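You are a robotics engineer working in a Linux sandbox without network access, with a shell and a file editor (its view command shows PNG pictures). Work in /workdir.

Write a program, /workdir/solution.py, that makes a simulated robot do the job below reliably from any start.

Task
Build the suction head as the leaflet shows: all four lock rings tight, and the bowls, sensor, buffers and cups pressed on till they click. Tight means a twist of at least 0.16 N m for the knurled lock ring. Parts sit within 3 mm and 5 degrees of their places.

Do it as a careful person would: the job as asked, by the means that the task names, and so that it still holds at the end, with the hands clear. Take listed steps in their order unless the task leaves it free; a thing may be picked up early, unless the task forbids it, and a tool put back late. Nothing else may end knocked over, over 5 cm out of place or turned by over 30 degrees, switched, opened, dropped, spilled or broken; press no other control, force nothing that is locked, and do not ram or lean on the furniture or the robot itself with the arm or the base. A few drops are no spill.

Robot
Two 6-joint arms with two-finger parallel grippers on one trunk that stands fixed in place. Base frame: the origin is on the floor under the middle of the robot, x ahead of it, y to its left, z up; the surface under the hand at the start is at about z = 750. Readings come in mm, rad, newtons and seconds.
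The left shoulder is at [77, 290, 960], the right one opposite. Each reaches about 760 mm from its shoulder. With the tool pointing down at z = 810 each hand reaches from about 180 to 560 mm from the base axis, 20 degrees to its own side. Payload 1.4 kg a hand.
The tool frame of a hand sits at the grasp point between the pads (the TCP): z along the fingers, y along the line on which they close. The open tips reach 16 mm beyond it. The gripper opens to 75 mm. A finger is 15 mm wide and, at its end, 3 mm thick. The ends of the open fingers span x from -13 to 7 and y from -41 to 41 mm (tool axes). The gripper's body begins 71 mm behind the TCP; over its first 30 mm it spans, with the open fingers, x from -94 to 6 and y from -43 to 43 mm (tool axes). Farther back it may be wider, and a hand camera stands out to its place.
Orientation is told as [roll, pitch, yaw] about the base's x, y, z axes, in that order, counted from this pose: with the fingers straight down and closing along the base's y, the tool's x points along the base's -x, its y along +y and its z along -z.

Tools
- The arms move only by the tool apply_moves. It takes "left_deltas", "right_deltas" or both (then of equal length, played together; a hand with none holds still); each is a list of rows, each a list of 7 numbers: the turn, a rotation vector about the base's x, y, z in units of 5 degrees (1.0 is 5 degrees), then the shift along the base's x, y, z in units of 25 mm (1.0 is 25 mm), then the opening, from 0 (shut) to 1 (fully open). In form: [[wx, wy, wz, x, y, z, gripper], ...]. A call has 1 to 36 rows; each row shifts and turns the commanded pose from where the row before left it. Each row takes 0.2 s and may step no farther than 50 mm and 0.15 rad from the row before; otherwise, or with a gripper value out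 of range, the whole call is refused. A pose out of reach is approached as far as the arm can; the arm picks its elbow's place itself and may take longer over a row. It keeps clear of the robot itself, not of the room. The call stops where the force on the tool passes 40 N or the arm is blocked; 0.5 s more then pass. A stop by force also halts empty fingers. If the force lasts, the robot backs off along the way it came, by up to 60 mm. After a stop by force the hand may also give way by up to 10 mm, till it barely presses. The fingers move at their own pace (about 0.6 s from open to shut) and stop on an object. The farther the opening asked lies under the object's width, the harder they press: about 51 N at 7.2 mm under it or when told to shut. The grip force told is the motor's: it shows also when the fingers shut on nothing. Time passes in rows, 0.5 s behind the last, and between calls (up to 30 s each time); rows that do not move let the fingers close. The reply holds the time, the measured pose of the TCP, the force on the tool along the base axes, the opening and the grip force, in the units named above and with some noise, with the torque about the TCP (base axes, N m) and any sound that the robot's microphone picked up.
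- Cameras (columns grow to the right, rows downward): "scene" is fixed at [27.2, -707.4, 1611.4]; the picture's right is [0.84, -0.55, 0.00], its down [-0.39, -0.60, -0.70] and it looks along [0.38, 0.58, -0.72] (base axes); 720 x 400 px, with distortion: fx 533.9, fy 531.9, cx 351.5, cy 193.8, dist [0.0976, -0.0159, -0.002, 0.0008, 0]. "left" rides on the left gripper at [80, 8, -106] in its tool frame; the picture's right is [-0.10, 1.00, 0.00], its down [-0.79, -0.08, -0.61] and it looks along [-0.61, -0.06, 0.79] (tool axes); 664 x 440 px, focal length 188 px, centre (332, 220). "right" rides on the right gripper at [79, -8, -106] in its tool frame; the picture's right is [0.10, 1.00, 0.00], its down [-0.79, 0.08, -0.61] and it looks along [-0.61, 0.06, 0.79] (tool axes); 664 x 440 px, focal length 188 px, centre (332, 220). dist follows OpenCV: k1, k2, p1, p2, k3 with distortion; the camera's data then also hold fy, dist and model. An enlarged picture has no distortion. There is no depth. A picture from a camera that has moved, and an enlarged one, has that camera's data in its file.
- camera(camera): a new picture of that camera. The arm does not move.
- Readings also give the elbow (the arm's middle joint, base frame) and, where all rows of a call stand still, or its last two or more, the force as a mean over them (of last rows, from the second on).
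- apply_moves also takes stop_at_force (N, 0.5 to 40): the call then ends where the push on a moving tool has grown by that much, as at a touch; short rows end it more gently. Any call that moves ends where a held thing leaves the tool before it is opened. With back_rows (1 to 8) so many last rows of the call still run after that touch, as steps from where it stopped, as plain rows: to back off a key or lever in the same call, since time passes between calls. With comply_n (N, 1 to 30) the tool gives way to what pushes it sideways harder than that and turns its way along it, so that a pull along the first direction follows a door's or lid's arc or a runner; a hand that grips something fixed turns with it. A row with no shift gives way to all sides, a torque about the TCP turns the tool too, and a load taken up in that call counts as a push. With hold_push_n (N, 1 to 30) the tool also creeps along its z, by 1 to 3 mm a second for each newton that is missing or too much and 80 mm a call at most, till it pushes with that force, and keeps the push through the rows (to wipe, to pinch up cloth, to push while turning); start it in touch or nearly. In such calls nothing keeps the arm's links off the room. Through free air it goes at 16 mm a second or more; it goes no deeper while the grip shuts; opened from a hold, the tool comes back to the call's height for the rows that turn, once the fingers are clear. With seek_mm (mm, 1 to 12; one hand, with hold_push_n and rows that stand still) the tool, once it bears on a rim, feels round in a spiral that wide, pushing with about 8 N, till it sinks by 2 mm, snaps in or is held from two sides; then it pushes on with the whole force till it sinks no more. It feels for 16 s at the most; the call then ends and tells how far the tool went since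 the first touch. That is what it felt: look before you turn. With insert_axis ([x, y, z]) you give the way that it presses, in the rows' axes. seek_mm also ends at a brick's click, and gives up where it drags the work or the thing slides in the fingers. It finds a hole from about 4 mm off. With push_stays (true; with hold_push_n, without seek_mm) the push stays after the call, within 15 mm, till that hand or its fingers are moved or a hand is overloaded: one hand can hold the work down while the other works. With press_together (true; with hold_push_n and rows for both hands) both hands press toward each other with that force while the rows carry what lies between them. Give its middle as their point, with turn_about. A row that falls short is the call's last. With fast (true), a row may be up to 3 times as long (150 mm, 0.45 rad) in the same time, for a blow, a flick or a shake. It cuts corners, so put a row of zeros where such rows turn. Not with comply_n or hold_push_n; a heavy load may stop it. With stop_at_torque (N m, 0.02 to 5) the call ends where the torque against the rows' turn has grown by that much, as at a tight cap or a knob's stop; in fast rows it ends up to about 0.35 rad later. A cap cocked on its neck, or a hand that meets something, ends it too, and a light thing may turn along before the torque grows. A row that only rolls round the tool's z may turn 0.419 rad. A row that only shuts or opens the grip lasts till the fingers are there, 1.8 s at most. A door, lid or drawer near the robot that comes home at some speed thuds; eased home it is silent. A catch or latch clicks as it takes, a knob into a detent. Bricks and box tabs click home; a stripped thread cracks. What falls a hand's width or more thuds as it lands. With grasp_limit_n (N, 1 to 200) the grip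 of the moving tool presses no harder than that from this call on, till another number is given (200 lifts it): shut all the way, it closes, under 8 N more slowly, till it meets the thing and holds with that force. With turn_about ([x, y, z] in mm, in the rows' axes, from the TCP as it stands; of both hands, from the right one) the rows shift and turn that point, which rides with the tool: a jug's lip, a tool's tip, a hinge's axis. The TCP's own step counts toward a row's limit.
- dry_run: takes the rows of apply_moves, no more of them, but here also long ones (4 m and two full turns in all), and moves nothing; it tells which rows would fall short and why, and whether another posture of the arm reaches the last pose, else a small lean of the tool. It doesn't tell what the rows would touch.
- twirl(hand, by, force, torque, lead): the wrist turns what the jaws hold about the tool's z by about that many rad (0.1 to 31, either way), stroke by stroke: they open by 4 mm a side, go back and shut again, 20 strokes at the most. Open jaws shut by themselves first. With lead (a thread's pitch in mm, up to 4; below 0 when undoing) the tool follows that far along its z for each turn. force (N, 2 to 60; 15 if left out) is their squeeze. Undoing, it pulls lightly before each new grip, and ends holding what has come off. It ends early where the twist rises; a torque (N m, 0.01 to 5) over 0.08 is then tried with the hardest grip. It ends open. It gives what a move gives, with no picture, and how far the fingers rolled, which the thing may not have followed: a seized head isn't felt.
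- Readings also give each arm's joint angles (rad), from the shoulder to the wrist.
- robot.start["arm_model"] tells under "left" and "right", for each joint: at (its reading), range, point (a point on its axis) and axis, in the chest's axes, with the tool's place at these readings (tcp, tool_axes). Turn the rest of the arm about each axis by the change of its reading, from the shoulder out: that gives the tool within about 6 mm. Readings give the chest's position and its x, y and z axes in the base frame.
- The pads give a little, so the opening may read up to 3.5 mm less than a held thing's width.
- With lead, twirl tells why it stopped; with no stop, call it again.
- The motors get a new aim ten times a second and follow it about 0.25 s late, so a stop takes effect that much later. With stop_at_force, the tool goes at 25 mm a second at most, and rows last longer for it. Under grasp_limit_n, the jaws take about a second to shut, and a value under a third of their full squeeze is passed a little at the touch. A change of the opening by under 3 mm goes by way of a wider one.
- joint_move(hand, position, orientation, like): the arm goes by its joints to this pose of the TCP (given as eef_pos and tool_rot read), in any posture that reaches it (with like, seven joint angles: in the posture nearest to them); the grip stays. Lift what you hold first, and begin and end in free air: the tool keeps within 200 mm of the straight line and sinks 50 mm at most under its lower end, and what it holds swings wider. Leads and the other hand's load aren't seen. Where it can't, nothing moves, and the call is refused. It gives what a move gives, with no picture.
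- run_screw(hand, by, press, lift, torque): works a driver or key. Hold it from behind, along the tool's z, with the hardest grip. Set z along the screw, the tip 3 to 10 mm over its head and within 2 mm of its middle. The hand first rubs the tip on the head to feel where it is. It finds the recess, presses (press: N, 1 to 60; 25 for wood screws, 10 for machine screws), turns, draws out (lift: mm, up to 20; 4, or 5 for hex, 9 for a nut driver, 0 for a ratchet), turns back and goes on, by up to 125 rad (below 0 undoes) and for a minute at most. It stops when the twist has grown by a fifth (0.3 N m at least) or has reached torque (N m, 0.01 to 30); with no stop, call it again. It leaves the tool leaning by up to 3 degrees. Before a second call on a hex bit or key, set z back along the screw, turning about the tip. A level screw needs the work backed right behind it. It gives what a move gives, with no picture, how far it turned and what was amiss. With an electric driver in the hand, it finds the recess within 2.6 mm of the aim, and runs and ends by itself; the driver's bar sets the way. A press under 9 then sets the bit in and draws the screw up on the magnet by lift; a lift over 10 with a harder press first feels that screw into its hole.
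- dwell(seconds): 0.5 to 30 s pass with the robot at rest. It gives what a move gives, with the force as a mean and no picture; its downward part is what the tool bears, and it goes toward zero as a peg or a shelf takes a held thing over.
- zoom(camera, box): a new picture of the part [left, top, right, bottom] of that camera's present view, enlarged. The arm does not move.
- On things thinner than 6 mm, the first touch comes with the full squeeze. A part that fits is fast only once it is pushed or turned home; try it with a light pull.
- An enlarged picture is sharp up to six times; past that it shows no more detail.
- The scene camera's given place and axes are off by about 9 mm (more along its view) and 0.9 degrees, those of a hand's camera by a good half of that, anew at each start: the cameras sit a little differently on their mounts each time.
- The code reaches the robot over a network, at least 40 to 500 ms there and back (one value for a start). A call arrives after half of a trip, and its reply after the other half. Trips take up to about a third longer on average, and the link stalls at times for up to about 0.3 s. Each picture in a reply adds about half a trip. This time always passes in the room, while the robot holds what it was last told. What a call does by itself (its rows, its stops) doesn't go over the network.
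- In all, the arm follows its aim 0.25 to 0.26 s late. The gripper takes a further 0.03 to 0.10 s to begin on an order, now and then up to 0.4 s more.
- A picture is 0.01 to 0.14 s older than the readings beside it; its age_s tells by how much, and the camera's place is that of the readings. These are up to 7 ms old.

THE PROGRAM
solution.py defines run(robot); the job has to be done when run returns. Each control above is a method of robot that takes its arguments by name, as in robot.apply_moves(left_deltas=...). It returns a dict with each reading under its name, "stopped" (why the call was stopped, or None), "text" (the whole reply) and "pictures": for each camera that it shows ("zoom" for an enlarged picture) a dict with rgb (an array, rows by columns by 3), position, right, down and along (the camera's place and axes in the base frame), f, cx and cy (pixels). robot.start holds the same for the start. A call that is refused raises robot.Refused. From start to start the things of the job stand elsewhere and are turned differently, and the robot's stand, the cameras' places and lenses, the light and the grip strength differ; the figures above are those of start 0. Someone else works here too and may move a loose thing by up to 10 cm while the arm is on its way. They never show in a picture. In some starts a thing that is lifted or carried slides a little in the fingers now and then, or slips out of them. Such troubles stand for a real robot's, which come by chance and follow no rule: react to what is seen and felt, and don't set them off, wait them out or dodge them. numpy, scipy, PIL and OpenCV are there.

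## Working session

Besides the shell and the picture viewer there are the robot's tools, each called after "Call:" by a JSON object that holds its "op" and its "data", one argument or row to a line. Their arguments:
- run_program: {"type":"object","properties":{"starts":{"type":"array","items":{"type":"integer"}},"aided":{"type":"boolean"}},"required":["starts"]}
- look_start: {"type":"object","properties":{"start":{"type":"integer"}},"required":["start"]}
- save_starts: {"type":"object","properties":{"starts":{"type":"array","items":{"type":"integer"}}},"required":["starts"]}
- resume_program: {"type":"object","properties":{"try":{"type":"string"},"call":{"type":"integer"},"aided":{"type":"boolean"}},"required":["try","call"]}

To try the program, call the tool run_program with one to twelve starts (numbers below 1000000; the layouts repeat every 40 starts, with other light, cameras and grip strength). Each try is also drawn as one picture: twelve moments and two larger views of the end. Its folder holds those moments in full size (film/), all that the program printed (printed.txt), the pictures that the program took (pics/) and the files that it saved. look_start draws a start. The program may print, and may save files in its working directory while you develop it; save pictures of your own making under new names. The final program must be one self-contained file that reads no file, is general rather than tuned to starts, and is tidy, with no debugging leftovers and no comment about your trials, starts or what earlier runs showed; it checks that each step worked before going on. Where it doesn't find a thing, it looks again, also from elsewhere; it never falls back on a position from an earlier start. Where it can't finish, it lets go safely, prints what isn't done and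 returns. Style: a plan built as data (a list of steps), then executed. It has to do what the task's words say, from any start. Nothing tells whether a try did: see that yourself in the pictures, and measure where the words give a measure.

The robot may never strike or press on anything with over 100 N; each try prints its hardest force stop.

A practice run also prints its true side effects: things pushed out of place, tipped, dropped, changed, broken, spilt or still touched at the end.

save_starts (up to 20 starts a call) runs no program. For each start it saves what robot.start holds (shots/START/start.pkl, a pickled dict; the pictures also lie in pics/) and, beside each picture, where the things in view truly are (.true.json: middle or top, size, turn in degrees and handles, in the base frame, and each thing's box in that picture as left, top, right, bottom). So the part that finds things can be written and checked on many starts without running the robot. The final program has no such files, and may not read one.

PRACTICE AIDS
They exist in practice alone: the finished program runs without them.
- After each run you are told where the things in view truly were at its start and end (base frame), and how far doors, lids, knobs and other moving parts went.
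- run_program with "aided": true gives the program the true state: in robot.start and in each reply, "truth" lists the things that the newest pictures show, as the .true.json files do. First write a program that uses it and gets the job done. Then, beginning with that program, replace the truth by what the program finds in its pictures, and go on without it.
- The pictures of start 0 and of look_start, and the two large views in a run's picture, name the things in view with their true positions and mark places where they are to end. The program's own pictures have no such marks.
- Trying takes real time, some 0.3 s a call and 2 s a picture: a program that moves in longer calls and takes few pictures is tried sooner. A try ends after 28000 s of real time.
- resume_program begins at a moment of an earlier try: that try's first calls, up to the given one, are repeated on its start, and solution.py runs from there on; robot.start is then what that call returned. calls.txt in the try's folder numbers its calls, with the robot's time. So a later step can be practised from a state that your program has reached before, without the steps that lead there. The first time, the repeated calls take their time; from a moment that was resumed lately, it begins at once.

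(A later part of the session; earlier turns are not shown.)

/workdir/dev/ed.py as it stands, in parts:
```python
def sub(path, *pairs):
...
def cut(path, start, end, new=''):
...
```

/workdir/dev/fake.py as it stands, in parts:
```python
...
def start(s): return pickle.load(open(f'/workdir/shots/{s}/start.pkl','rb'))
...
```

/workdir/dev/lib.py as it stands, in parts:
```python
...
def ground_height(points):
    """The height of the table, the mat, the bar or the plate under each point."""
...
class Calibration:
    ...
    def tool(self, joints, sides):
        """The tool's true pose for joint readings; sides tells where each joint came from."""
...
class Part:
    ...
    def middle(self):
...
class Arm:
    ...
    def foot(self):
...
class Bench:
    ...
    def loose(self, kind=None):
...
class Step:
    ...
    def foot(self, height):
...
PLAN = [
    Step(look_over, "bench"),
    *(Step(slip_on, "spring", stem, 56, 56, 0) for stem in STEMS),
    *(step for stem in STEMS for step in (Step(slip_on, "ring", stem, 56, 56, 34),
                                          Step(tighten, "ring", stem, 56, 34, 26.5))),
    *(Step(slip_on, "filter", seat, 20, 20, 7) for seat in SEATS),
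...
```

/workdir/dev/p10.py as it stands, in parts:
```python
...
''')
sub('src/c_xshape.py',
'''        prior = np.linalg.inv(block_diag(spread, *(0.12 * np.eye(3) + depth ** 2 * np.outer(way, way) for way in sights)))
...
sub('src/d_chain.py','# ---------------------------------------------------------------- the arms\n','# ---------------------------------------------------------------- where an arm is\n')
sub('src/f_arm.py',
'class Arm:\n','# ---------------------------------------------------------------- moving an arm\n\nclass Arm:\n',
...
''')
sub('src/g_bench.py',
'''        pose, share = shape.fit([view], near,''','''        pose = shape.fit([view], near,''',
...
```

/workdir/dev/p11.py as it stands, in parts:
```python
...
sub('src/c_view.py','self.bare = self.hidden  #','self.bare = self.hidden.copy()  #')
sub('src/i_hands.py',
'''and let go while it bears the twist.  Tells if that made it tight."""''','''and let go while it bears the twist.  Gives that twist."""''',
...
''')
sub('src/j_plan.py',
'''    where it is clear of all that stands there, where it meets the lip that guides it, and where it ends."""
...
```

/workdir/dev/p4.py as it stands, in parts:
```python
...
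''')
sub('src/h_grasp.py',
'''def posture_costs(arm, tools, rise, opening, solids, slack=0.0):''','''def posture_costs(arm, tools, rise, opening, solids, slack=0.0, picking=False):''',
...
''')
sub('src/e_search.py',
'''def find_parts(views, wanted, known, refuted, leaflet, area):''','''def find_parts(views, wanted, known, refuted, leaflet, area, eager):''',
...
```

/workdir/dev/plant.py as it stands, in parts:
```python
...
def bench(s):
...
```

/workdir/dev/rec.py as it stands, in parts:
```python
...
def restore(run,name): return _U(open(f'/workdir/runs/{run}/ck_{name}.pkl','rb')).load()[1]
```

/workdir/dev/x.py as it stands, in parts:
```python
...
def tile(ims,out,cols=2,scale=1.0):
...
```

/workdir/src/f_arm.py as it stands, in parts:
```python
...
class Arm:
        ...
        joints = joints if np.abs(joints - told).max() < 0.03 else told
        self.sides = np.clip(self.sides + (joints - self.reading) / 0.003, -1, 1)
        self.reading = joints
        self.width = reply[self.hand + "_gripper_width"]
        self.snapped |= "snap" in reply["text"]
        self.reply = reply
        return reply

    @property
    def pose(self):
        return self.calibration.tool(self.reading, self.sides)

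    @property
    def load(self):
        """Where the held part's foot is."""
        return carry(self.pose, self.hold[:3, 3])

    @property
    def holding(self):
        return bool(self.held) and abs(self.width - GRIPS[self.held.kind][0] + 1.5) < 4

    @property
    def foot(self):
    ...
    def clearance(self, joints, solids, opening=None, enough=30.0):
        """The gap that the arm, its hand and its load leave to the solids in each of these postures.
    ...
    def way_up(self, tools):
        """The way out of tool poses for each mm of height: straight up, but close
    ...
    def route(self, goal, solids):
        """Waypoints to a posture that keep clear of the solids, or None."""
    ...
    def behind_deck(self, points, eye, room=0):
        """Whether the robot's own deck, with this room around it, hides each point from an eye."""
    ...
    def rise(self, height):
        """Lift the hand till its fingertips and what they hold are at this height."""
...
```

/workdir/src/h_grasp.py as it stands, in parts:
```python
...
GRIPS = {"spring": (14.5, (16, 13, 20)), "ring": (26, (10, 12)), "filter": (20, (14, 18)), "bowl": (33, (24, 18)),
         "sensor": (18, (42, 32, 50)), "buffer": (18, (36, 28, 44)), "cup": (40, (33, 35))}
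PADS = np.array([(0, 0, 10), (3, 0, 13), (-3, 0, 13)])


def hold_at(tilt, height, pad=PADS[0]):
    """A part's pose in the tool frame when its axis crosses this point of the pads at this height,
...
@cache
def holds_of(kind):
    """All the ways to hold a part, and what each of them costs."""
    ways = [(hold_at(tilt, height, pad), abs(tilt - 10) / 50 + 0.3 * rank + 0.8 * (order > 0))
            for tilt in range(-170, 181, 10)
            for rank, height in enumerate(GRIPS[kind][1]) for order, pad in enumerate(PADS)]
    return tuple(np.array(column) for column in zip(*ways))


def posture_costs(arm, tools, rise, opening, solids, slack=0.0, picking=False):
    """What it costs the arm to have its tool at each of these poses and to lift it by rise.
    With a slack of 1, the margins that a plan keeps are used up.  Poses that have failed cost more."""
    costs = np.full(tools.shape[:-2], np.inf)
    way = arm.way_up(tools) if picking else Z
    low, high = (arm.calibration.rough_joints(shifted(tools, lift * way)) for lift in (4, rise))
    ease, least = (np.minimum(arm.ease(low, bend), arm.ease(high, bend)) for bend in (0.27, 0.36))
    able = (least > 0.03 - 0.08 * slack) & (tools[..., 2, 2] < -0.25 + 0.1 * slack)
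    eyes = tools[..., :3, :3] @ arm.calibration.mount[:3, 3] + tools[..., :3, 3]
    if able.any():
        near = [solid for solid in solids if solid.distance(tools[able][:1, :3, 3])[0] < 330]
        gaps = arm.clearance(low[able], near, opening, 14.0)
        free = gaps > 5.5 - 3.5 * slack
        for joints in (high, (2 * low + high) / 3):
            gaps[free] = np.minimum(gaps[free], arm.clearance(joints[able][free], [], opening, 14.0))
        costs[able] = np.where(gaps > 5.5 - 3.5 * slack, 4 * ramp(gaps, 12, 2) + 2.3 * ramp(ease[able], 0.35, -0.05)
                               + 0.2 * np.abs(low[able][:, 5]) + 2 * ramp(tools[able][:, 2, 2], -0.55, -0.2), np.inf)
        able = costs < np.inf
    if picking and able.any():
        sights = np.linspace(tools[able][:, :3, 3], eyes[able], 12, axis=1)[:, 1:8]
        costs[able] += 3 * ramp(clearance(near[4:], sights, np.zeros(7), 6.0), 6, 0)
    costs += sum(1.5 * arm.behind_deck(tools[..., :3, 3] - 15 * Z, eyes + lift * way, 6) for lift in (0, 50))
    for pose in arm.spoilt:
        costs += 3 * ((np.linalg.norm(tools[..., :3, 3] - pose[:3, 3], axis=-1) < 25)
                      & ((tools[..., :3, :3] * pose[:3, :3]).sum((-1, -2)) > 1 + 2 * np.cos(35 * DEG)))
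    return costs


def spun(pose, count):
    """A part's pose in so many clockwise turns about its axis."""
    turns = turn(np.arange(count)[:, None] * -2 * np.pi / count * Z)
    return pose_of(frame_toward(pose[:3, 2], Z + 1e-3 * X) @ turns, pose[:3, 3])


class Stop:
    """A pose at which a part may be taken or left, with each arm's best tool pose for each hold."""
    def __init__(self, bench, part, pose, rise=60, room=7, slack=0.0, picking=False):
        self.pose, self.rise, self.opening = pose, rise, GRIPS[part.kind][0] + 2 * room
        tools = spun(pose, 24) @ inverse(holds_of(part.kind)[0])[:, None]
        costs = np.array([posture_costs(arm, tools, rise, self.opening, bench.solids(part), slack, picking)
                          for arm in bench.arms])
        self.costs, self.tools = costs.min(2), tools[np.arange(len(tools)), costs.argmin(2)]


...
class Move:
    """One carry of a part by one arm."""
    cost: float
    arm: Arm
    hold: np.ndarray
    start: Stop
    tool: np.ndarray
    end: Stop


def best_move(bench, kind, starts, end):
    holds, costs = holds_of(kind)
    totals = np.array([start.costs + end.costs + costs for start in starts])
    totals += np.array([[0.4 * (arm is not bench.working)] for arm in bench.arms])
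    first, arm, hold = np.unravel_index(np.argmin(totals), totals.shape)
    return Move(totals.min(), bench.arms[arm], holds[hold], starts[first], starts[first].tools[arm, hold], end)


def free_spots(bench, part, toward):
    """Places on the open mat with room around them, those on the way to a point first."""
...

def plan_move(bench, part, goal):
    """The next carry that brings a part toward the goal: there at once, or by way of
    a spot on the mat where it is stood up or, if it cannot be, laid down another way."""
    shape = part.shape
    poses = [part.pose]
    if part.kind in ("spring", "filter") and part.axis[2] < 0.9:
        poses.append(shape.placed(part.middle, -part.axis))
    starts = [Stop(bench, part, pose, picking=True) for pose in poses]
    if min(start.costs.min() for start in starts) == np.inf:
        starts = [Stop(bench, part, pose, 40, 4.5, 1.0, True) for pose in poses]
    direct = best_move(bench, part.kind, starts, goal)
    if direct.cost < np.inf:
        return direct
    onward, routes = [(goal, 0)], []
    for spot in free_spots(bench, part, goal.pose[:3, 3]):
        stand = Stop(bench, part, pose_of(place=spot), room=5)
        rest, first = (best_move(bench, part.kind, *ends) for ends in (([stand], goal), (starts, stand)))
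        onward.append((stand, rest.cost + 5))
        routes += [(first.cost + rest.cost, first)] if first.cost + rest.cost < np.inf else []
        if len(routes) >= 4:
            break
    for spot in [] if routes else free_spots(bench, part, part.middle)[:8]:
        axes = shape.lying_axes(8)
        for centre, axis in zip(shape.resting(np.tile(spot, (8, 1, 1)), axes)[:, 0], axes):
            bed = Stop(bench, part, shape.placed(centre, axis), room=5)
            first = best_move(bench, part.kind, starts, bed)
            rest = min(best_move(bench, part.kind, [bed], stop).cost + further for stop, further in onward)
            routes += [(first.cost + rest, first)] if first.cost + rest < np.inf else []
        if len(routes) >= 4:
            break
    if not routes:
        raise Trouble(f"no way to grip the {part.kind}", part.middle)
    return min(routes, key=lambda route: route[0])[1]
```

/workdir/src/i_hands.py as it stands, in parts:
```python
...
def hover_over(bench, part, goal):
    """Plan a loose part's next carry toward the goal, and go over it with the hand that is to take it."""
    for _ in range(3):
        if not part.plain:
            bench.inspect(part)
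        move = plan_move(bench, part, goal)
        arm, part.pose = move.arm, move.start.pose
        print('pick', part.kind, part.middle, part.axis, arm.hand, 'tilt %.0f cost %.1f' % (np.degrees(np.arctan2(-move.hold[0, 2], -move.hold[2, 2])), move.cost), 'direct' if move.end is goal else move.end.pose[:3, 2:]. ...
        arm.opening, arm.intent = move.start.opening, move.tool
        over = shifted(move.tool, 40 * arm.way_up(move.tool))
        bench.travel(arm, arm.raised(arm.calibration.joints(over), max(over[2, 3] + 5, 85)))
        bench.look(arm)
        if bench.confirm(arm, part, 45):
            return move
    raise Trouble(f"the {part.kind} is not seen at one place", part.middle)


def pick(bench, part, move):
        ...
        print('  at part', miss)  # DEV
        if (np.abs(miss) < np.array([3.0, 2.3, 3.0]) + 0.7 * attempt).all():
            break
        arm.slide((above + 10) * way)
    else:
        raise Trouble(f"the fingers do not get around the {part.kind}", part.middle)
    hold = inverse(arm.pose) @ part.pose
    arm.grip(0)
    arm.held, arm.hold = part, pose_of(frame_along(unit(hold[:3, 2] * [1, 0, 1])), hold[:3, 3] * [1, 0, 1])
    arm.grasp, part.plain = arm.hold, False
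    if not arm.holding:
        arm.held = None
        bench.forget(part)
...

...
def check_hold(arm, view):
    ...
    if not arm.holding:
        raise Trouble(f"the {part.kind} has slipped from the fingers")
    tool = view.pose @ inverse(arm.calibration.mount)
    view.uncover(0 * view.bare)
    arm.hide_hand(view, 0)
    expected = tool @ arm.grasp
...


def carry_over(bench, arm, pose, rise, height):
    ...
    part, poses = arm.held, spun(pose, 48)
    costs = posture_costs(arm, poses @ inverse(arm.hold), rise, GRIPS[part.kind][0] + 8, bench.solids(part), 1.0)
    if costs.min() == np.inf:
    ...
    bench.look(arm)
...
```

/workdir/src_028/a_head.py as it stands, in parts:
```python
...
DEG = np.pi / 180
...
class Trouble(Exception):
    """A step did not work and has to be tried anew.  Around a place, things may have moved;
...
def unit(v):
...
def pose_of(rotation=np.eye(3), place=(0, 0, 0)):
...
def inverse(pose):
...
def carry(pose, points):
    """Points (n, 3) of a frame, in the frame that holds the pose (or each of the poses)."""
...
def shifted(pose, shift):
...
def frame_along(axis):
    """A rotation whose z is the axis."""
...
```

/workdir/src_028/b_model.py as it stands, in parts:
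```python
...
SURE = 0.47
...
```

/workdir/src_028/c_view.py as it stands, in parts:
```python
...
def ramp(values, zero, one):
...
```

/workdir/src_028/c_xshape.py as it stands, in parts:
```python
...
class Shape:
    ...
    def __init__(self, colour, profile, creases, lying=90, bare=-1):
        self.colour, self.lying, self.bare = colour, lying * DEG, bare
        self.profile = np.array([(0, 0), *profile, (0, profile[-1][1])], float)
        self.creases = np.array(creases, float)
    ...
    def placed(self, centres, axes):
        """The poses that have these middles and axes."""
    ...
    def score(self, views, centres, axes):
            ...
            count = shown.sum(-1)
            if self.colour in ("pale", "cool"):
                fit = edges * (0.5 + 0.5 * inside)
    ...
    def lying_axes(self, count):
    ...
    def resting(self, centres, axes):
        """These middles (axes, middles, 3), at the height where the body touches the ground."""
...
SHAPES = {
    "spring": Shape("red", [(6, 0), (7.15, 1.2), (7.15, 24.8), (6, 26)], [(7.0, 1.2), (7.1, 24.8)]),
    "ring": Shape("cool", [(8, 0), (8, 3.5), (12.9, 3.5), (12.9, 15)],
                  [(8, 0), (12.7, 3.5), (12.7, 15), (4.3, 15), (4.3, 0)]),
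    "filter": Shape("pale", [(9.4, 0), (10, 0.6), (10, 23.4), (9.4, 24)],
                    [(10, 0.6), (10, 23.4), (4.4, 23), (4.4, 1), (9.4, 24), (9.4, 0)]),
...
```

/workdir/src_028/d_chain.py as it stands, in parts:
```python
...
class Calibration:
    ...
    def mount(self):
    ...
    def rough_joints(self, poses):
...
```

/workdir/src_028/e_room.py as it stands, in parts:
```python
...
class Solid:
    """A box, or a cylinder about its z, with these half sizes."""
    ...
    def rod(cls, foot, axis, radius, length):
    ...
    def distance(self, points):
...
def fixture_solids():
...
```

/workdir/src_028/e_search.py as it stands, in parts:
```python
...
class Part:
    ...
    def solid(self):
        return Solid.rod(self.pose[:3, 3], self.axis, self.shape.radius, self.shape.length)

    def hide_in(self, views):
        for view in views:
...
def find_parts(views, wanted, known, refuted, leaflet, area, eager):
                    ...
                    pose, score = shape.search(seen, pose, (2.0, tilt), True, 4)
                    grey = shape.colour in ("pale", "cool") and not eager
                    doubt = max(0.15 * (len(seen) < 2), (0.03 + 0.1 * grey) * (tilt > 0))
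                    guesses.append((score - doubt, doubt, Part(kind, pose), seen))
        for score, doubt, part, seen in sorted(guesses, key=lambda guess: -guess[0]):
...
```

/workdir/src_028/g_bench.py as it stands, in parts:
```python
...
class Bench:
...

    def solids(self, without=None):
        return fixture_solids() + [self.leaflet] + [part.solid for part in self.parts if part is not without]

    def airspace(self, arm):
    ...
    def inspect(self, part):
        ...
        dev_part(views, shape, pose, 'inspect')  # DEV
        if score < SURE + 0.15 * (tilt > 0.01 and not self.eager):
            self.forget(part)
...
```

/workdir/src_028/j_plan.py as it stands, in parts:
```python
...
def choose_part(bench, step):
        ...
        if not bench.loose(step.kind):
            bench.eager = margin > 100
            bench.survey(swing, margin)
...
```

```bash
cd /workdir/dev; cat > e.py <<'E'
from ed import *
cut('src/h_grasp.py','@cache\ndef holds_of','def spun(', '''@cache
def holds_of(kind):
    """All the ways to hold a part, and what each of them costs.  One that lies
    where no finger fits beside it may still be taken by its two ends."""
    ways = [(hold_at(tilt, height, pad), abs(tilt - 10) / 50 + 0.3 * rank + 0.8 * (order > 0))
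            for tilt in range(-170, 181, 10)
            for rank, height in enumerate(GRIPS[kind][1]) for order, pad in enumerate(PADS)]
    ways += [(SHAPES[kind].placed(pad, side * Y), 1.5 + 0.8 * (order > 0))
             for side in (-1, 1) for order, pad in enumerate(PADS) if kind != "cup"]
    return tuple(np.array(column) for column in zip(*ways))


def by_its_ends(holds):
    return np.abs(holds[..., 1, 2]) > 0.7


def width_in(holds, part):
    """How far a part keeps the fingers apart in each of these holds."""
    return np.where(by_its_ends(holds), part.shape.length, GRIPS[part.kind][0])


def posture_costs(arm, tools, rise, opening, solids, slack=0.0, picking=False):
    """What it costs the arm to have its tool at each of these poses and to lift it by rise.
    With a slack of 1, the margins that a plan keeps are used up.  Poses cost more
    that lie flat, that leave the camera no view of the fingertips, or that have failed."""
    costs = np.full(tools.shape[:-2], np.inf)
    way = arm.way_up(tools) if picking else Z
    low, high = (arm.calibration.rough_joints(shifted(tools, lift * way)) for lift in (4, rise))
    ease, least = (np.minimum(arm.ease(low, bend), arm.ease(high, bend)) for bend in (0.27, 0.36))
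    able = (least > 0.03 - 0.08 * slack) & (tools[..., 2, 2] < -0.25 + 0.1 * slack)
    pads, eyes = (tools[..., :3, :3] @ point + tools[..., :3, 3] for point in (PADS[0], arm.calibration.mount[:3, 3]))
    if able.any():
        near = [solid for solid in solids if solid.distance(pads[able][:1])[0] < 330]
        gaps = arm.clearance(low[able], near, opening, 14.0)
        free = gaps > 5.5 - 3.5 * slack
        for joints in (high, (2 * low + high) / 3):
            gaps[free] = np.minimum(gaps[free], arm.clearance(joints[able][free], [], opening, 14.0))
        sights = np.linspace(pads[able], eyes[able], 14, axis=1)[:, 3:10]
        unseen = ramp(clearance(near, sights, np.zeros(7), 6.0), 6, 0) if picking else 0
        costs[able] = np.where(gaps > 5.5 - 3.5 * slack, 4 * ramp(gaps, 12, 2) + 2.3 * ramp(ease[able], 0.35, -0.05)
                               + 0.2 * np.abs(low[able][:, 5]) + 3 * unseen, np.inf)
    costs += 2 * ramp(tools[..., 2, 2], -0.55, -0.2)
    costs += sum(1.5 * arm.behind_deck(tools[..., :3, 3] - 15 * Z, eyes + lift * way, 6) for lift in (0, 50))
    for pose in arm.spoilt:
        costs += 3 * ((np.linalg.norm(tools[..., :3, 3] - pose[:3, 3], axis=-1) < 25)
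                      & ((tools[..., :3, :3] * pose[:3, :3]).sum((-1, -2)) > 1 + 2 * np.cos(35 * DEG)))
    return costs


''')
sub('src/h_grasp.py',
'''        self.pose, self.rise, self.opening = pose, rise, GRIPS[part.kind][0] + 2 * room
        tools = spun(pose, 24) @ inverse(holds_of(part.kind)[0])[:, None]
        costs = np.array([posture_costs(arm, tools, rise, self.opening, bench.solids(part), slack, picking)
                          for arm in bench.arms])
''','''        holds, solids = holds_of(part.kind)[0], bench.solids(part)
        self.pose, self.openings = pose, width_in(holds, part) + 2 * room
        tools = spun(pose, 24) @ inverse(holds)[:, None]
        costs = np.zeros((len(bench.arms), *tools.shape[:2]))
        for opening in np.unique(self.openings):
            these = self.openings == opening
            costs[:, these] = [posture_costs(arm, tools[these], rise, opening, solids, slack, picking)
                               for arm in bench.arms]
''',
'''    hold: np.ndarray
    start: Stop
''','''    hold: np.ndarray
    opening: float
    start: Stop
''',
'''    return Move(totals.min(), bench.arms[arm], holds[hold], starts[first], starts[first].tools[arm, hold], end)
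''','''    start = starts[first]
    return Move(totals.min(), bench.arms[arm], holds[hold], start.openings[hold], start, start.tools[arm, hold], end)
''')
cut('src/h_grasp.py','def plan_move(',None,'''def plan_move(bench, part, goal):
    """The next carry that brings a part toward the goal: there at once or, if that is awkward,
    by way of a spot on the mat where it is stood up or laid down another way."""
    shape = part.shape
    poses = [part.pose]
    if part.kind in ("spring", "filter") and part.axis[2] < 0.9:
        poses.append(shape.placed(part.middle, -part.axis))
    starts = [Stop(bench, part, pose, picking=True) for pose in poses]
    if min(start.costs.min() for start in starts) == np.inf:
        starts = [Stop(bench, part, pose, 40, 4.5, 1.0, True) for pose in poses]

    def stands():
        for spot in free_spots(bench, part, goal.pose[:3, 3]):
            stand = Stop(bench, part, pose_of(place=spot), room=5)
            onward.append((stand, best_move(bench, part.kind, [stand], goal).cost + DETOUR))
            yield onward[-1]

    def beds():
        for spot in free_spots(bench, part, part.middle)[:8]:
            axes = shape.lying_axes(8)
            for centre, axis in zip(shape.resting(np.tile(spot, (8, 1, 1)), axes)[:, 0], axes):
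                bed = Stop(bench, part, shape.placed(centre, axis), room=5)
                yield bed, DETOUR + min(best_move(bench, part.kind, [bed], stop).cost + rest for stop, rest in onward)

    best, onward = best_move(bench, part.kind, starts, goal), [(goal, 0)]
    total = best.cost
    for stops, enough in ((stands, 4), (beds, 12)) if min(start.costs.min() for start in starts) < np.inf else ():
        for stop, rest in stops() if total > 2 * DETOUR else ():
            move = best_move(bench, part.kind, starts, stop)
            total, best = min((total, best), (move.cost + rest, move), key=lambda route: route[0])
            enough -= move.cost + rest < np.inf
            if not enough:
                break
    if total == np.inf:
        raise Trouble(f"no way to grip the {part.kind}", part.middle)
    return best
''')
sub('src/h_grasp.py','''PADS = np.array([(0, 0, 10), (3, 0, 13), (-3, 0, 13)])
''','''PADS = np.array([(0, 0, 10), (3, 0, 13), (-3, 0, 13)])
DETOUR = 3.5  # the cost of putting a part down and taking it anew
''')
sub('src/f_arm.py','abs(self.width - GRIPS[self.held.kind][0] + 1.5) < 4','abs(self.width - width_in(self.hold, self.held) + 1.5) < 4')
sub('src/i_hands.py','arm.opening, arm.intent = move.start.opening, move.tool','arm.opening, arm.intent = move.opening, move.tool',
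'''    arm.held, arm.hold = part, pose_of(frame_along(unit(hold[:3, 2] * [1, 0, 1])), hold[:3, 3] * [1, 0, 1])
''','''    axis = unit(hold[:3, 2] * (Y if by_its_ends(hold) else X + Z))
    arm.held, arm.hold = part, part.shape.placed(carry(hold, part.shape.middle) * (X + Z), axis)
''',
'''        raise Trouble(f"the {part.kind} has slipped from the fingers")
''','''        raise Trouble(f"the {part.kind} has slipped from the fingers")
    if by_its_ends(arm.hold):
        return
''',
'rise, GRIPS[part.kind][0] + 8, bench.solids(part), 1.0)','rise, arm.width + 9, bench.solids(part), 1.0)')
# ---- parts that topple
sub('src/g_bench.py','''        return fixture_solids() + [self.leaflet] + [part.solid for part in self.parts if part is not without]
''','''        return fixture_solids() + [self.leaflet] + [part.berth for part in self.parts if part is not without]
''',
'''        if score < SURE + 0.15 * (tilt > 0.01 and not self.eager):''',
'''        if score < SURE + (tilt > 0.01 and not self.eager) * (0.05 + 0.1 * shape.grey):''')
sub('src/e_search.py','''    def hide_in(self, views):''','''    @property
    def berth(self):
        """The room that a hand leaves it: more than it fills if it stands on its stub, for a touch would topple it."""
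        spare = 8 * (self.kind in ("sensor", "buffer") and self.axis[2] > 0.9 and not self.fitted)
        return Solid.rod(self.pose[:3, 3], self.axis, self.shape.radius + spare, self.shape.length + spare)

    def hide_in(self, views):''',
'''                    grey = shape.colour in ("pale", "cool") and not eager
                    doubt = max(0.15 * (len(seen) < 2), (0.03 + 0.1 * grey) * (tilt > 0))
''','''                    doubt = max(0.15 * (len(seen) < 2), (0.03 + 0.1 * (shape.grey and not eager)) * (tilt > 0))
''')
sub('src/c_xshape.py','''        self.colour, self.lying, self.bare = colour, lying * DEG, bare
''','''        self.colour, self.grey, self.lying, self.bare = colour, colour in ("pale", "cool"), lying * DEG, bare
''','''            if self.colour in ("pale", "cool"):''','''            if self.grey:''')
sub('src/j_plan.py','bench.eager = margin > 100','bench.eager |= margin > 100')
E
python e.py && python build.py full.py; grep -n "\.rise\b" ../src/*.py | head -20; cat plant.py; cat cup35.py | head -40
```

```text
../src/i_hands.py:56:    arm.rise(PLATE_Z + STEM_HEIGHT + 6 if ground_height(part.middle) == PLATE_Z else 60)
../src/i_hands.py:152:    arm.rise(60)
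../src/j_plan.py:202:    arm.rise(PLATE_Z + STEM_HEIGHT + 8)
from fake import *
from prof import NAMES
import json,sys,time,io,contextlib
np.set_printoptions(precision=0,suppress=True,linewidth=200)
SITES={'spring':[(*s,PLATE_Z,80) for s in STEMS],'ring':[(*s,PLATE_Z+47,35) for s in STEMS],'cup':[(*s,PLATE_Z+52,30) for s in STEMS],'filter':[(*s,PLATE_Z+6,30) for s in SEATS],'bowl':[(*s,PLATE_Z,45) for s in SEATS],'buffer':[(*s,PLATE_Z-14,30) for s in BUFFER_HOLES]}
Arm.find_fingers=lambda s:0;Bench.look=lambda *a:0
def bench(s):
    b=Bench(Still(s));g=np.random.default_rng(s)
    for a in b.arms: a.calibration.nominal_base=inverse(M[s])
    b.leaflet=Solid.box([[-8,-220,0],[150,220,310]],pose_of(turn(28*DEG*Y),[135,30,-12]))
    for t in json.load(open(f'/workdir/shots/{s}/pics/000_scene.true.json'))['things']:
        k=NAMES[t['name']];c=carry(inverse(M[s]),t['centre']);S=SHAPES[k];ax=Z
        if t['tilt']>5:
            out=np.pi if c[0]<-190 else np.pi/2 if c[1]>380 else 0
            ax=np.cos(t['tilt']*DEG)*Z+np.sin(t['tilt']*DEG)*level(out+g.normal()*.2)
            if c[0]<-190: c[0]=min(c[0],-200-S.length/2-2)
        b.parts.append(Part(k,S.placed(S.resting(c[None,None],ax[None])[0,0],ax)))
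    return b
def tilt(h): return round(np.degrees(np.arctan2(-h[0,2],-h[2,2])))
if __name__=='__main__':
  for s in map(int,sys.argv[1:]):
    b=bench(s);o=[];t=time.time();n={}
    for p in b.parts:
        i=n[p.kind]=n.get(p.kind,-1)+1;x,y,z,rise=SITES[p.kind][i];goal=Stop(b,p,pose_of(place=[x,y,z]),rise,4)
        try:
            m=plan_move(b,p,goal);o.append('%s%s:%s%d%s'%(p.kind[:2],'*'*int(p.axis[2]<.99),m.arm.hand[0],tilt(m.hold),'' if m.end is goal else '>S' if m.end.pose[2,2]>.99 else '>L'))
        except Trouble: o.append(p.kind[:2]+'*'*int(p.axis[2]<.99)+':NONE'+str(p.middle)+str(np.isfinite(goal.costs).any()))
    print(s,' '.join(o),'%.0fs'%(time.time()-t),flush=True)
import json,glob,re,os,sys,pickle
import numpy as np
from PIL import Image
from lib import *
run='/workdir/runs/030_start35/pics/'
def shot(n):
    j=json.load(open(run+n+'.json')); j['rgb']=np.array(Image.open(run+n+'.png').convert('RGB')); return j
mat=pose_of(place=[495,-145,762])
views=[]
for w,z in (('1126_right','1127_zoom'),('1129_right','1130_zoom')) if len(sys.argv)<2 else [tuple(a.split(',')) for a in sys.argv[1:]]:
    s=shot(w); v=View(s,inverse(mat)@camera_pose(s)); mount=camera_pose(dict(position=[79,-8,-106],right=[.10,1,0],down=[-.79,.08,-.61],along=[-.61,.06,.79]))
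    for side in (-1,1): v.hide(finger_corners(54,side),3,mount)
    v.hide(HAND_CORNERS,3,mount)
    e=v.pose; sp=np.diag([10,10,10,.05,.05,.05])**2
    align_by_blue(v,sp); align_by_edges(v,sp/6,*fixture_outline(v.eye)); print(align_to_outline(v,e,sp,[7,4.5,3,2.5])[1], v.eye.round())
    s=shot(z); u=View(s,v.pose); u.bare=u.hidden.copy(); views.append(u)
shape=SHAPES['cup']; mid=np.array([60,-287,15.])
pose,score=shape.search(views,shape.placed(mid,Z),(5.0,0),True); print('up',score)
bands=[*np.array_split(all_axes(240),8),*np.array_split(shape.lying_axes(48),2)]
rough=sorted((best_guess(views,shape,mid,b,9) for b in bands),key=lambda g:-g[1])
best=None
for g,sc in rough[:4]:
    p,s=shape.search(views,g,(1.8,7*DEG),True,6); q,t=shape.search(views,p,(1.5,5*DEG),False,6)
    print(round(sc,2),round(s,2),carry(p,shape.middle).round(1),p[:3,2].round(2),'free',round(t,2),carry(q,shape.middle).round(1),q[:3,2].round(2))
    best=q if best is None else best
out=[]
for v in views:
    im=v.rgb.copy() if hasattr(v,'rgb') else v.image.astype(np.uint8)
    im=np.ascontiguousarray(np.clip(im.astype(float)*1.8,0,255).astype(np.uint8))
    for p in v.project(carry(best,shape.outline(carry(inverse(best),v.eye),1.0)[0])): cv2.circle(im,(int(p[0]),int(p[1])),1,(255,0,0),-1)
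    out.append(im)
Image.fromarray(np.hstack(out)).save('/workdir/tmp/a.png')
```

```bash
cd /workdir/dev; mkdir -p old; cat ../src_028/[a-z]_*.py > old/lib.py; printf '\ndef dev_view(*a): pass\ndef dev_part(*a): pass\n' >> old/lib.py; cat > cover.py <<'E'
import sys
if sys.argv[1]=='old': sys.path.insert(0,'/workdir/dev/old')
from rec import *
import time,glob
runs=sorted(d.split('/')[-1] for d in glob.glob('/workdir/runs/027_*'))
g=np.random.default_rng(1);N=int(sys.argv[2]);n=0;res=[]
while n<N:
    d=runs[g.integers(len(runs))];k=[s for s in range(1,24) if PLAN[s].action is not tighten][g.integers(19)]
    b,_=restore(d,str(k));step=PLAN[k]
    if not b.loose(step.kind): continue
    part=b.loose(step.kind)[0];S=part.shape
    c=part.middle+g.uniform(-100,100,3)*[1,1,0]
    lying=g.random()<.6
    ax=S.lying_axes(64)[g.integers(64)] if lying else Z
    part.pose=S.placed(S.resting(c[None,None],ax[None])[0,0],ax)
    others=fixture_solids()[2:]+[b.leaflet]+[p.solid for p in b.parts if p is not part]
    gap=min(o.distance(np.r_[part.hull,carry(part.pose,np.linspace(0,1,9)[:,None]*S.length*Z)]).min() for o in others)
    if gap<0.5 or c[0]<-225 or ground_height(part.hull).max()>0 or (ground_height(part.hull).ptp() if hasattr(np.ndarray,'ptp_') else np.ptp(ground_height(part.hull)))>0: continue
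    if gap>15 and g.random()<.6: continue
    n+=1;t=time.time()
    goal=Stop(b,part,pose_of(place=step.foot(step.seat)),step.clear-step.seat+16,4)
    try:
        m=plan_move(b,part,goal);r='direct' if m.end is goal else 'stand' if m.end.pose[2,2]>.99 else 'bed'
        r+=' ENDS'*int(abs(m.hold[1,2])>.7)+' %.1f lean %.0f'%(m.cost,np.degrees(np.arccos(-m.tool[2,2])))
    except Trouble: r='NONE'
    print(n,d[9:],step.kind,'lying' if lying else 'up',part.middle.round(0),'gap %.0f'%gap,'goal %.1f'%goal.costs.min(),r,'%.0fs'%(time.time()-t),flush=True)
E
(python cover.py old 120 > ../tmp/c_old.txt 2>&1 &) ; timeout 570 python cover.py new 120 > ../tmp/c_new.txt 2>&1; wc -l ../tmp/c_*.txt; tail -3 ../tmp/c_new.txt
```

```text
  120 ../tmp/c_new.txt
  120 ../tmp/c_old.txt
  240 total
118 54 bowl lying [  -6. -150.   16.] gap 4 goal 0.6 bed 4.6 lean 10 3s
119 56 cup lying [  44. -330.   15.] gap 12 goal 0.0 direct 2.4 lean 15 0s
120 43 sensor lying [ 12. 248.   9.] gap 2 goal 0.0 bed 5.3 lean 0 8s
```

```bash
cd /workdir/tmp; grep -c NONE c_old.txt c_new.txt; paste -d'|' c_old.txt c_new.txt | awk -F'|' '{split($2,a,"goal "); print $1 " | " a[2]}' | grep -v "direct [0-3]\..*direct [0-3]\."
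```

```text
c_old.txt:2
c_new.txt:2
1 45 filter lying [-43. 162.  10.] gap 20 goal 0.1 stand 5.2 lean 40 4s | 0.1 stand 5.2 lean 40 9s
6 57 sensor lying [-145.  300.    9.] gap 9 goal 0.0 stand 9.4 lean 25 4s | 0.0 bed ENDS 4.5 lean 0 6s
9 41 buffer lying [-150. -160.    9.] gap 25 goal 0.0 bed 4.4 lean 0 8s | 0.0 bed 4.4 lean 0 9s
20 59 spring lying [-39. 351.   7.] gap 6 goal 2.0 NONE 17s | 2.0 bed ENDS 6.1 lean 0 11s
23 45 bowl lying [  -1. -321.   16.] gap 18 goal 0.6 bed 3.7 lean 15 3s | 0.6 bed ENDS 2.1 lean 15 4s
24 56 spring lying [-182.  168.    7.] gap 23 goal 2.0 direct 7.7 lean 30 1s | 2.0 direct 8.0 lean 30 13s
25 59 bowl lying [ -58. -331.   16.] gap 3 goal 0.6 direct 7.5 lean 33 0s | 0.6 direct 7.8 lean 33 5s
26 54 ring lying [-15. 289.  13.] gap 10 goal 0.0 bed 6.3 lean 25 4s | 0.0 bed 6.5 lean 15 7s
27 45 ring lying [-166.  273.   13.] gap 3 goal 0.0 direct 7.0 lean 40 1s | 0.0 bed ENDS 2.7 lean 15 7s
31 43 spring lying [-100.  242.    7.] gap 13 goal 2.0 direct 9.2 lean 40 1s | 2.0 direct 10.0 lean 40 9s
34 45 spring lying [-75. 143.   7.] gap 6 goal 2.0 stand 6.6 lean 40 6s | 2.0 stand 6.6 lean 40 20s
36 44 spring lying [-75. 146.   7.] gap 18 goal 2.0 direct 7.7 lean 50 1s | 2.0 bed ENDS 6.5 lean 30 11s
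38 41 spring lying [-220.  158.   -5.] gap 32 goal 2.0 direct 9.3 lean 40 1s | 2.0 bed ENDS 8.2 lean 0 14s
40 0 bowl lying [ 148. -283.    4.] gap 108 goal 0.6 bed 6.5 lean 42 4s | 0.6 bed 6.5 lean 42 6s
41 45 filter lying [-107.  297.   10.] gap 23 goal 0.1 direct 4.3 lean 40 0s | 0.1 direct 4.3 lean 40 0s
44 44 spring lying [-71. 162.   7.] gap 22 goal 2.0 direct 7.5 lean 40 1s | 2.0 direct 7.5 lean 40 10s
47 54 ring up [-113.  197.    8.] gap 23 goal 0.0 direct 2.2 lean 30 0s | 0.0 direct 5.2 lean 30 0s
48 0 spring lying [-170.  170.    7.] gap 21 goal 2.0 direct 6.7 lean 30 1s | 2.0 direct 7.0 lean 30 1s
49 59 filter lying [-187.  415.   -2.] gap 104 goal 0.1 direct 4.8 lean 40 0s | 0.1 direct 4.8 lean 40 0s
51 48 spring lying [-176.  346.    7.] gap 9 goal 2.0 stand 6.4 lean 40 5s | 2.0 stand 6.4 lean 40 8s
55 43 spring up [-29. 231.  13.] gap 12 goal 2.0 direct 4.0 lean 10 1s | 2.0 direct 7.0 lean 50 13s
57 44 spring lying [-123.  228.    7.] gap 8 goal 2.0 stand 5.8 lean 30 5s | 2.0 stand 6.1 lean 30 7s
58 48 buffer lying [-137.  318.    9.] gap 7 goal 0.0 direct 7.1 lean 40 0s | 0.0 direct 7.1 lean 40 3s
59 44 ring lying [-153.  295.   13.] gap 1 goal 0.0 direct 6.4 lean 42 0s | 0.0 direct 6.5 lean 42 0s
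60 2 filter up [  8. 138.  12.] gap 2 goal 0.1 direct 4.6 lean 10 0s | 0.1 direct 4.6 lean 10 0s
61 54 filter lying [-150.  247.   10.] gap 10 goal 0.4 stand 5.1 lean 50 1s | 0.4 stand 5.1 lean 50 6s
62 48 bowl lying [-109.  -98.   16.] gap 14 goal 0.6 bed 3.0 lean 30 3s | 0.6 bed ENDS 1.8 lean 15 4s
63 44 bowl lying [ 140. -156.    4.] gap 6 goal 0.6 bed 9.2 lean 25 3s | 0.6 bed ENDS 2.3 lean 30 3s
64 41 spring up [-119.   14.   13.] gap 5 goal 2.0 stand 4.3 lean 0 2s | 2.0 direct 12.7 lean 20 13s
65 45 bowl lying [  47. -191.   16.] gap 43 goal 0.6 stand 4.8 lean 40 2s | 0.6 bed 2.1 lean 30 4s
68 59 spring lying [-45. 436.  -5.] gap 46 goal 2.0 bed 6.5 lean 0 9s | 2.0 bed ENDS 5.9 lean 0 11s
69 45 buffer lying [-173.   87.    9.] gap 10 goal 0.0 bed 9.7 lean 18 13s | 0.0 bed ENDS 9.0 lean 45 12s
70 48 spring lying [-157.  430.   -5.] gap 47 goal 2.0 bed 6.0 lean 0 7s | 2.0 bed 6.0 lean 0 8s
73 48 spring lying [-106.  429.   -5.] gap 13 goal 2.0 direct 9.9 lean 30 1s | 2.0 bed ENDS 6.4 lean 15 7s
76 59 spring lying [-107.  512.   -5.] gap 56 goal 2.0 direct 8.3 lean 30 1s | 2.0 direct 8.5 lean 30 9s
77 0 spring lying [-100.  317.    7.] gap 41 goal 2.0 direct 7.4 lean 40 0s | 2.0 direct 7.4 lean 40 5s
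79 2 ring up [-139.  417.   -4.] gap 68 goal 0.0 direct 2.6 lean 40 0s | 0.0 direct 4.2 lean 50 0s
83 44 ring lying [-154.  249.   13.] gap 13 goal 0.0 direct 3.6 lean 20 0s | 0.0 direct 4.5 lean 30 0s
84 44 cup lying [-103. -216.   15.] gap 10 goal 0.0 direct 6.8 lean 36 0s | 0.0 direct 6.8 lean 36 0s
85 56 bowl lying [ -97. -194.   16.] gap 6 goal 0.6 bed 3.6 lean 15 3s | 0.6 bed ENDS 1.7 lean 15 4s
86 57 spring up [-74. 114.  13.] gap 1 goal 2.0 direct 7.9 lean 50 1s | 2.0 direct 7.9 lean 50 10s
88 43 spring lying [-70. 309.   7.] gap 56 goal 2.0 direct 8.6 lean 50 1s | 2.0 direct 8.6 lean 50 5s
89 59 cup lying [ -83. -186.   15.] gap 1 goal 0.0 bed 5.0 lean 15 3s | 0.0 bed 5.0 lean 15 3s
91 45 cup lying [-111. -201.   15.] gap 13 goal 0.0 direct 3.3 lean 15 0s | 0.0 direct 4.5 lean 15 0s
94 56 spring lying [-128.  196.    7.] gap 6 goal 2.0 stand 7.0 lean 40 6s | 2.0 bed 6.0 lean 0 9s
96 45 bowl lying [  15. -192.   16.] gap 42 goal 0.6 direct 6.6 lean 52 0s | 0.6 stand 4.5 lean 40 4s
97 59 bowl lying [ -67. -189.   16.] gap 6 goal 0.6 stand 7.6 lean 40 1s | 0.6 bed 3.6 lean 30 3s
101 43 sensor lying [-105.  299.    9.] gap 11 goal 0.0 direct 4.4 lean 30 0s | 0.0 direct 4.7 lean 30 0s
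103 54 ring lying [-64. 289.  13.] gap 10 goal 0.0 bed 5.9 lean 33 4s | 0.0 NONE 0s
104 41 spring lying [-150.  249.    7.] gap 10 goal 2.0 bed 6.6 lean 20 7s | 2.0 bed ENDS 6.4 lean 30 9s
105 54 ring lying [ 15. 379.  13.] gap 3 goal 0.0 direct 4.0 lean 40 0s | 0.0 direct 4.0 lean 40 0s
108 45 buffer lying [-120.   25.    9.] gap 1 goal 0.0 NONE 19s | 0.0 NONE 1s
111 2 cup lying [ -20. -211.   15.] gap 9 goal 0.0 direct 5.3 lean 36 0s | 0.0 direct 5.3 lean 36 0s
113 41 spring up [-223.  162.    1.] gap 44 goal 2.0 direct 4.2 lean 30 1s | 2.0 direct 4.2 lean 30 1s
114 41 filter lying [-99. 478.  -2.] gap 135 goal 0.1 direct 6.3 lean 30 0s | 0.1 direct 6.6 lean 30 0s
115 59 sensor lying [-100.  230.    9.] gap 27 goal 0.0 bed 5.1 lean 0 6s | 0.0 bed ENDS 4.6 lean 0 7s
118 54 bowl lying [  -6. -150.   16.] gap 4 goal 0.6 bed 4.6 lean 10 2s | 0.6 bed 4.6 lean 10 3s
120 43 sensor lying [ 12. 248.   9.] gap 2 goal 0.0 bed 5.5 lean 0 5s | 0.0 bed 5.3 lean 0 8s
```

```bash
cd /workdir/dev; cat > e.py <<'E'
from ed import *
sub('src/g_bench.py','''    def solids(self, without=None):
        return fixture_solids() + [self.leaflet] + [part.berth for part in self.parts if part is not without]
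''','''    def solids(self, without=None, spare=8.0):
        return fixture_solids() + [self.leaflet] + [part.berth(spare) for part in self.parts if part is not without]
''')
sub('src/e_search.py','''    @property
    def berth(self):
        """The room that a hand leaves it: more than it fills if it stands on its stub, for a touch would topple it."""
        spare = 8 * (self.kind in ("sensor", "buffer") and self.axis[2] > 0.9 and not self.fitted)
''','''    def berth(self, spare):
        """The room that a hand leaves it: this much more if it stands on its stub, for a touch would topple it."""
        spare *= self.kind in ("sensor", "buffer") and self.axis[2] > 0.9 and not self.fitted
''','''        return Solid.rod(self.pose[:3, 3], self.axis, self.shape.radius, self.shape.length)
''','''        return self.berth(0)
''')
sub('src/h_grasp.py','bench.solids(part)\n        self.pose, self.openings','bench.solids(part, 8 - 6 * slack)\n        self.pose, self.openings',
'self.costs, self.tools = costs.min(2), tools','self.costs, self.tools = costs.min(2) + 3 * slack, tools',
'''    if min(start.costs.min() for start in starts) == np.inf:
        starts = [Stop(bench, part, pose, 40, 4.5, 1.0, True) for pose in poses]
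''','''    if best_move(bench, part.kind, starts, goal).cost > 2 * DETOUR:
        starts += [Stop(bench, part, pose, 40, 4.5, 1.0, True) for pose in poses]
''')
E
python e.py; python build.py full.py; cat >> cover.py <<'E'
    if r=='NONE':
        print('   axis',part.axis,[(p.kind,p.middle.round(0),p.axis.round(1)) for p in b.parts if np.linalg.norm(p.middle-part.middle)<110 and p is not part and not p.fitted],'foot',b.arms[0].foot.round(0))
E
timeout 570 python cover.py new 120 > ../tmp/c_new2.txt 2>&1; cd ../tmp; grep -A1 NONE c_new2.txt; grep -v axis c_new2.txt > c3.txt; paste -d'|' c_new.txt c3.txt | awk -F'|' '{split($1,b,"goal ");split($2,a,"goal "); sub(/ [0-9]+s$/,"",a[2]); sub(/ [0-9]+s$/,"",b[2]); if (a[2]!=b[2]) print $1 " | " a[2]}'
```

```text
108 45 buffer lying [-120.   25.    9.] gap 1 goal 0.0 NONE 1s
   axis [0.1 1.  0. ] [] foot [-320.  298.  155.]
6 57 sensor lying [-145.  300.    9.] gap 9 goal 0.0 bed ENDS 4.5 lean 0 6s | 0.0 bed ENDS 4.4 lean 0
9 41 buffer lying [-150. -160.    9.] gap 25 goal 0.0 bed 4.4 lean 0 9s | 0.0 direct 9.2 lean 30
26 54 ring lying [-15. 289.  13.] gap 10 goal 0.0 bed 6.5 lean 15 7s | 0.0 bed 7.9 lean 15
36 44 spring lying [-75. 146.   7.] gap 18 goal 2.0 bed ENDS 6.5 lean 30 11s | 2.0 direct 13.4 lean 42
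38 41 spring lying [-220.  158.   -5.] gap 32 goal 2.0 bed ENDS 8.2 lean 0 14s | 2.0 direct 12.3 lean 40
51 48 spring lying [-176.  346.    7.] gap 9 goal 2.0 stand 6.4 lean 40 8s | 2.0 direct 12.1 lean 42
61 54 filter lying [-150.  247.   10.] gap 10 goal 0.4 stand 5.1 lean 50 6s | 0.4 direct 10.1 lean 42
63 44 bowl lying [ 140. -156.    4.] gap 6 goal 0.6 bed ENDS 2.3 lean 30 3s | 0.6 bed ENDS 2.2 lean 30
64 41 spring up [-119.   14.   13.] gap 5 goal 2.0 direct 12.7 lean 20 13s | 2.0 direct 10.7 lean 50
68 59 spring lying [-45. 436.  -5.] gap 46 goal 2.0 bed ENDS 5.9 lean 0 11s | 2.0 direct 10.3 lean 40
69 45 buffer lying [-173.   87.    9.] gap 10 goal 0.0 bed ENDS 9.0 lean 45 12s | 0.0 bed ENDS 12.0 lean 45
73 48 spring lying [-106.  429.   -5.] gap 13 goal 2.0 bed ENDS 6.4 lean 15 7s | 2.0 direct 13.2 lean 30
84 44 cup lying [-103. -216.   15.] gap 10 goal 0.0 direct 6.8 lean 36 0s | 0.0 direct 9.8 lean 36
86 57 spring up [-74. 114.  13.] gap 1 goal 2.0 direct 7.9 lean 50 10s | 2.0 direct 10.9 lean 50
94 56 spring lying [-128.  196.    7.] gap 6 goal 2.0 bed 6.0 lean 0 9s | 2.0 direct 11.6 lean 30
103 54 ring lying [-64. 289.  13.] gap 10 goal 0.0 NONE 0s | 0.0 bed 9.9 lean 42
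104 41 spring lying [-150.  249.    7.] gap 10 goal 2.0 bed ENDS 6.4 lean 30 9s | 2.0 direct 12.3 lean 40
111 2 cup lying [ -20. -211.   15.] gap 9 goal 0.0 direct 5.3 lean 36 0s | 0.0 direct 8.3 lean 36
115 59 sensor lying [-100.  230.    9.] gap 27 goal 0.0 bed ENDS 4.6 lean 0 7s | 0.0 direct 11.6 lean 42
```

```bash
cd /workdir/dev; cat > e.py <<'E'
from ed import *
sub('src/h_grasp.py','costs.min(2) + 3 * slack','costs.min(2) + 9 * slack')
E
python e.py; python build.py full.py
```

```text
(no output)
```

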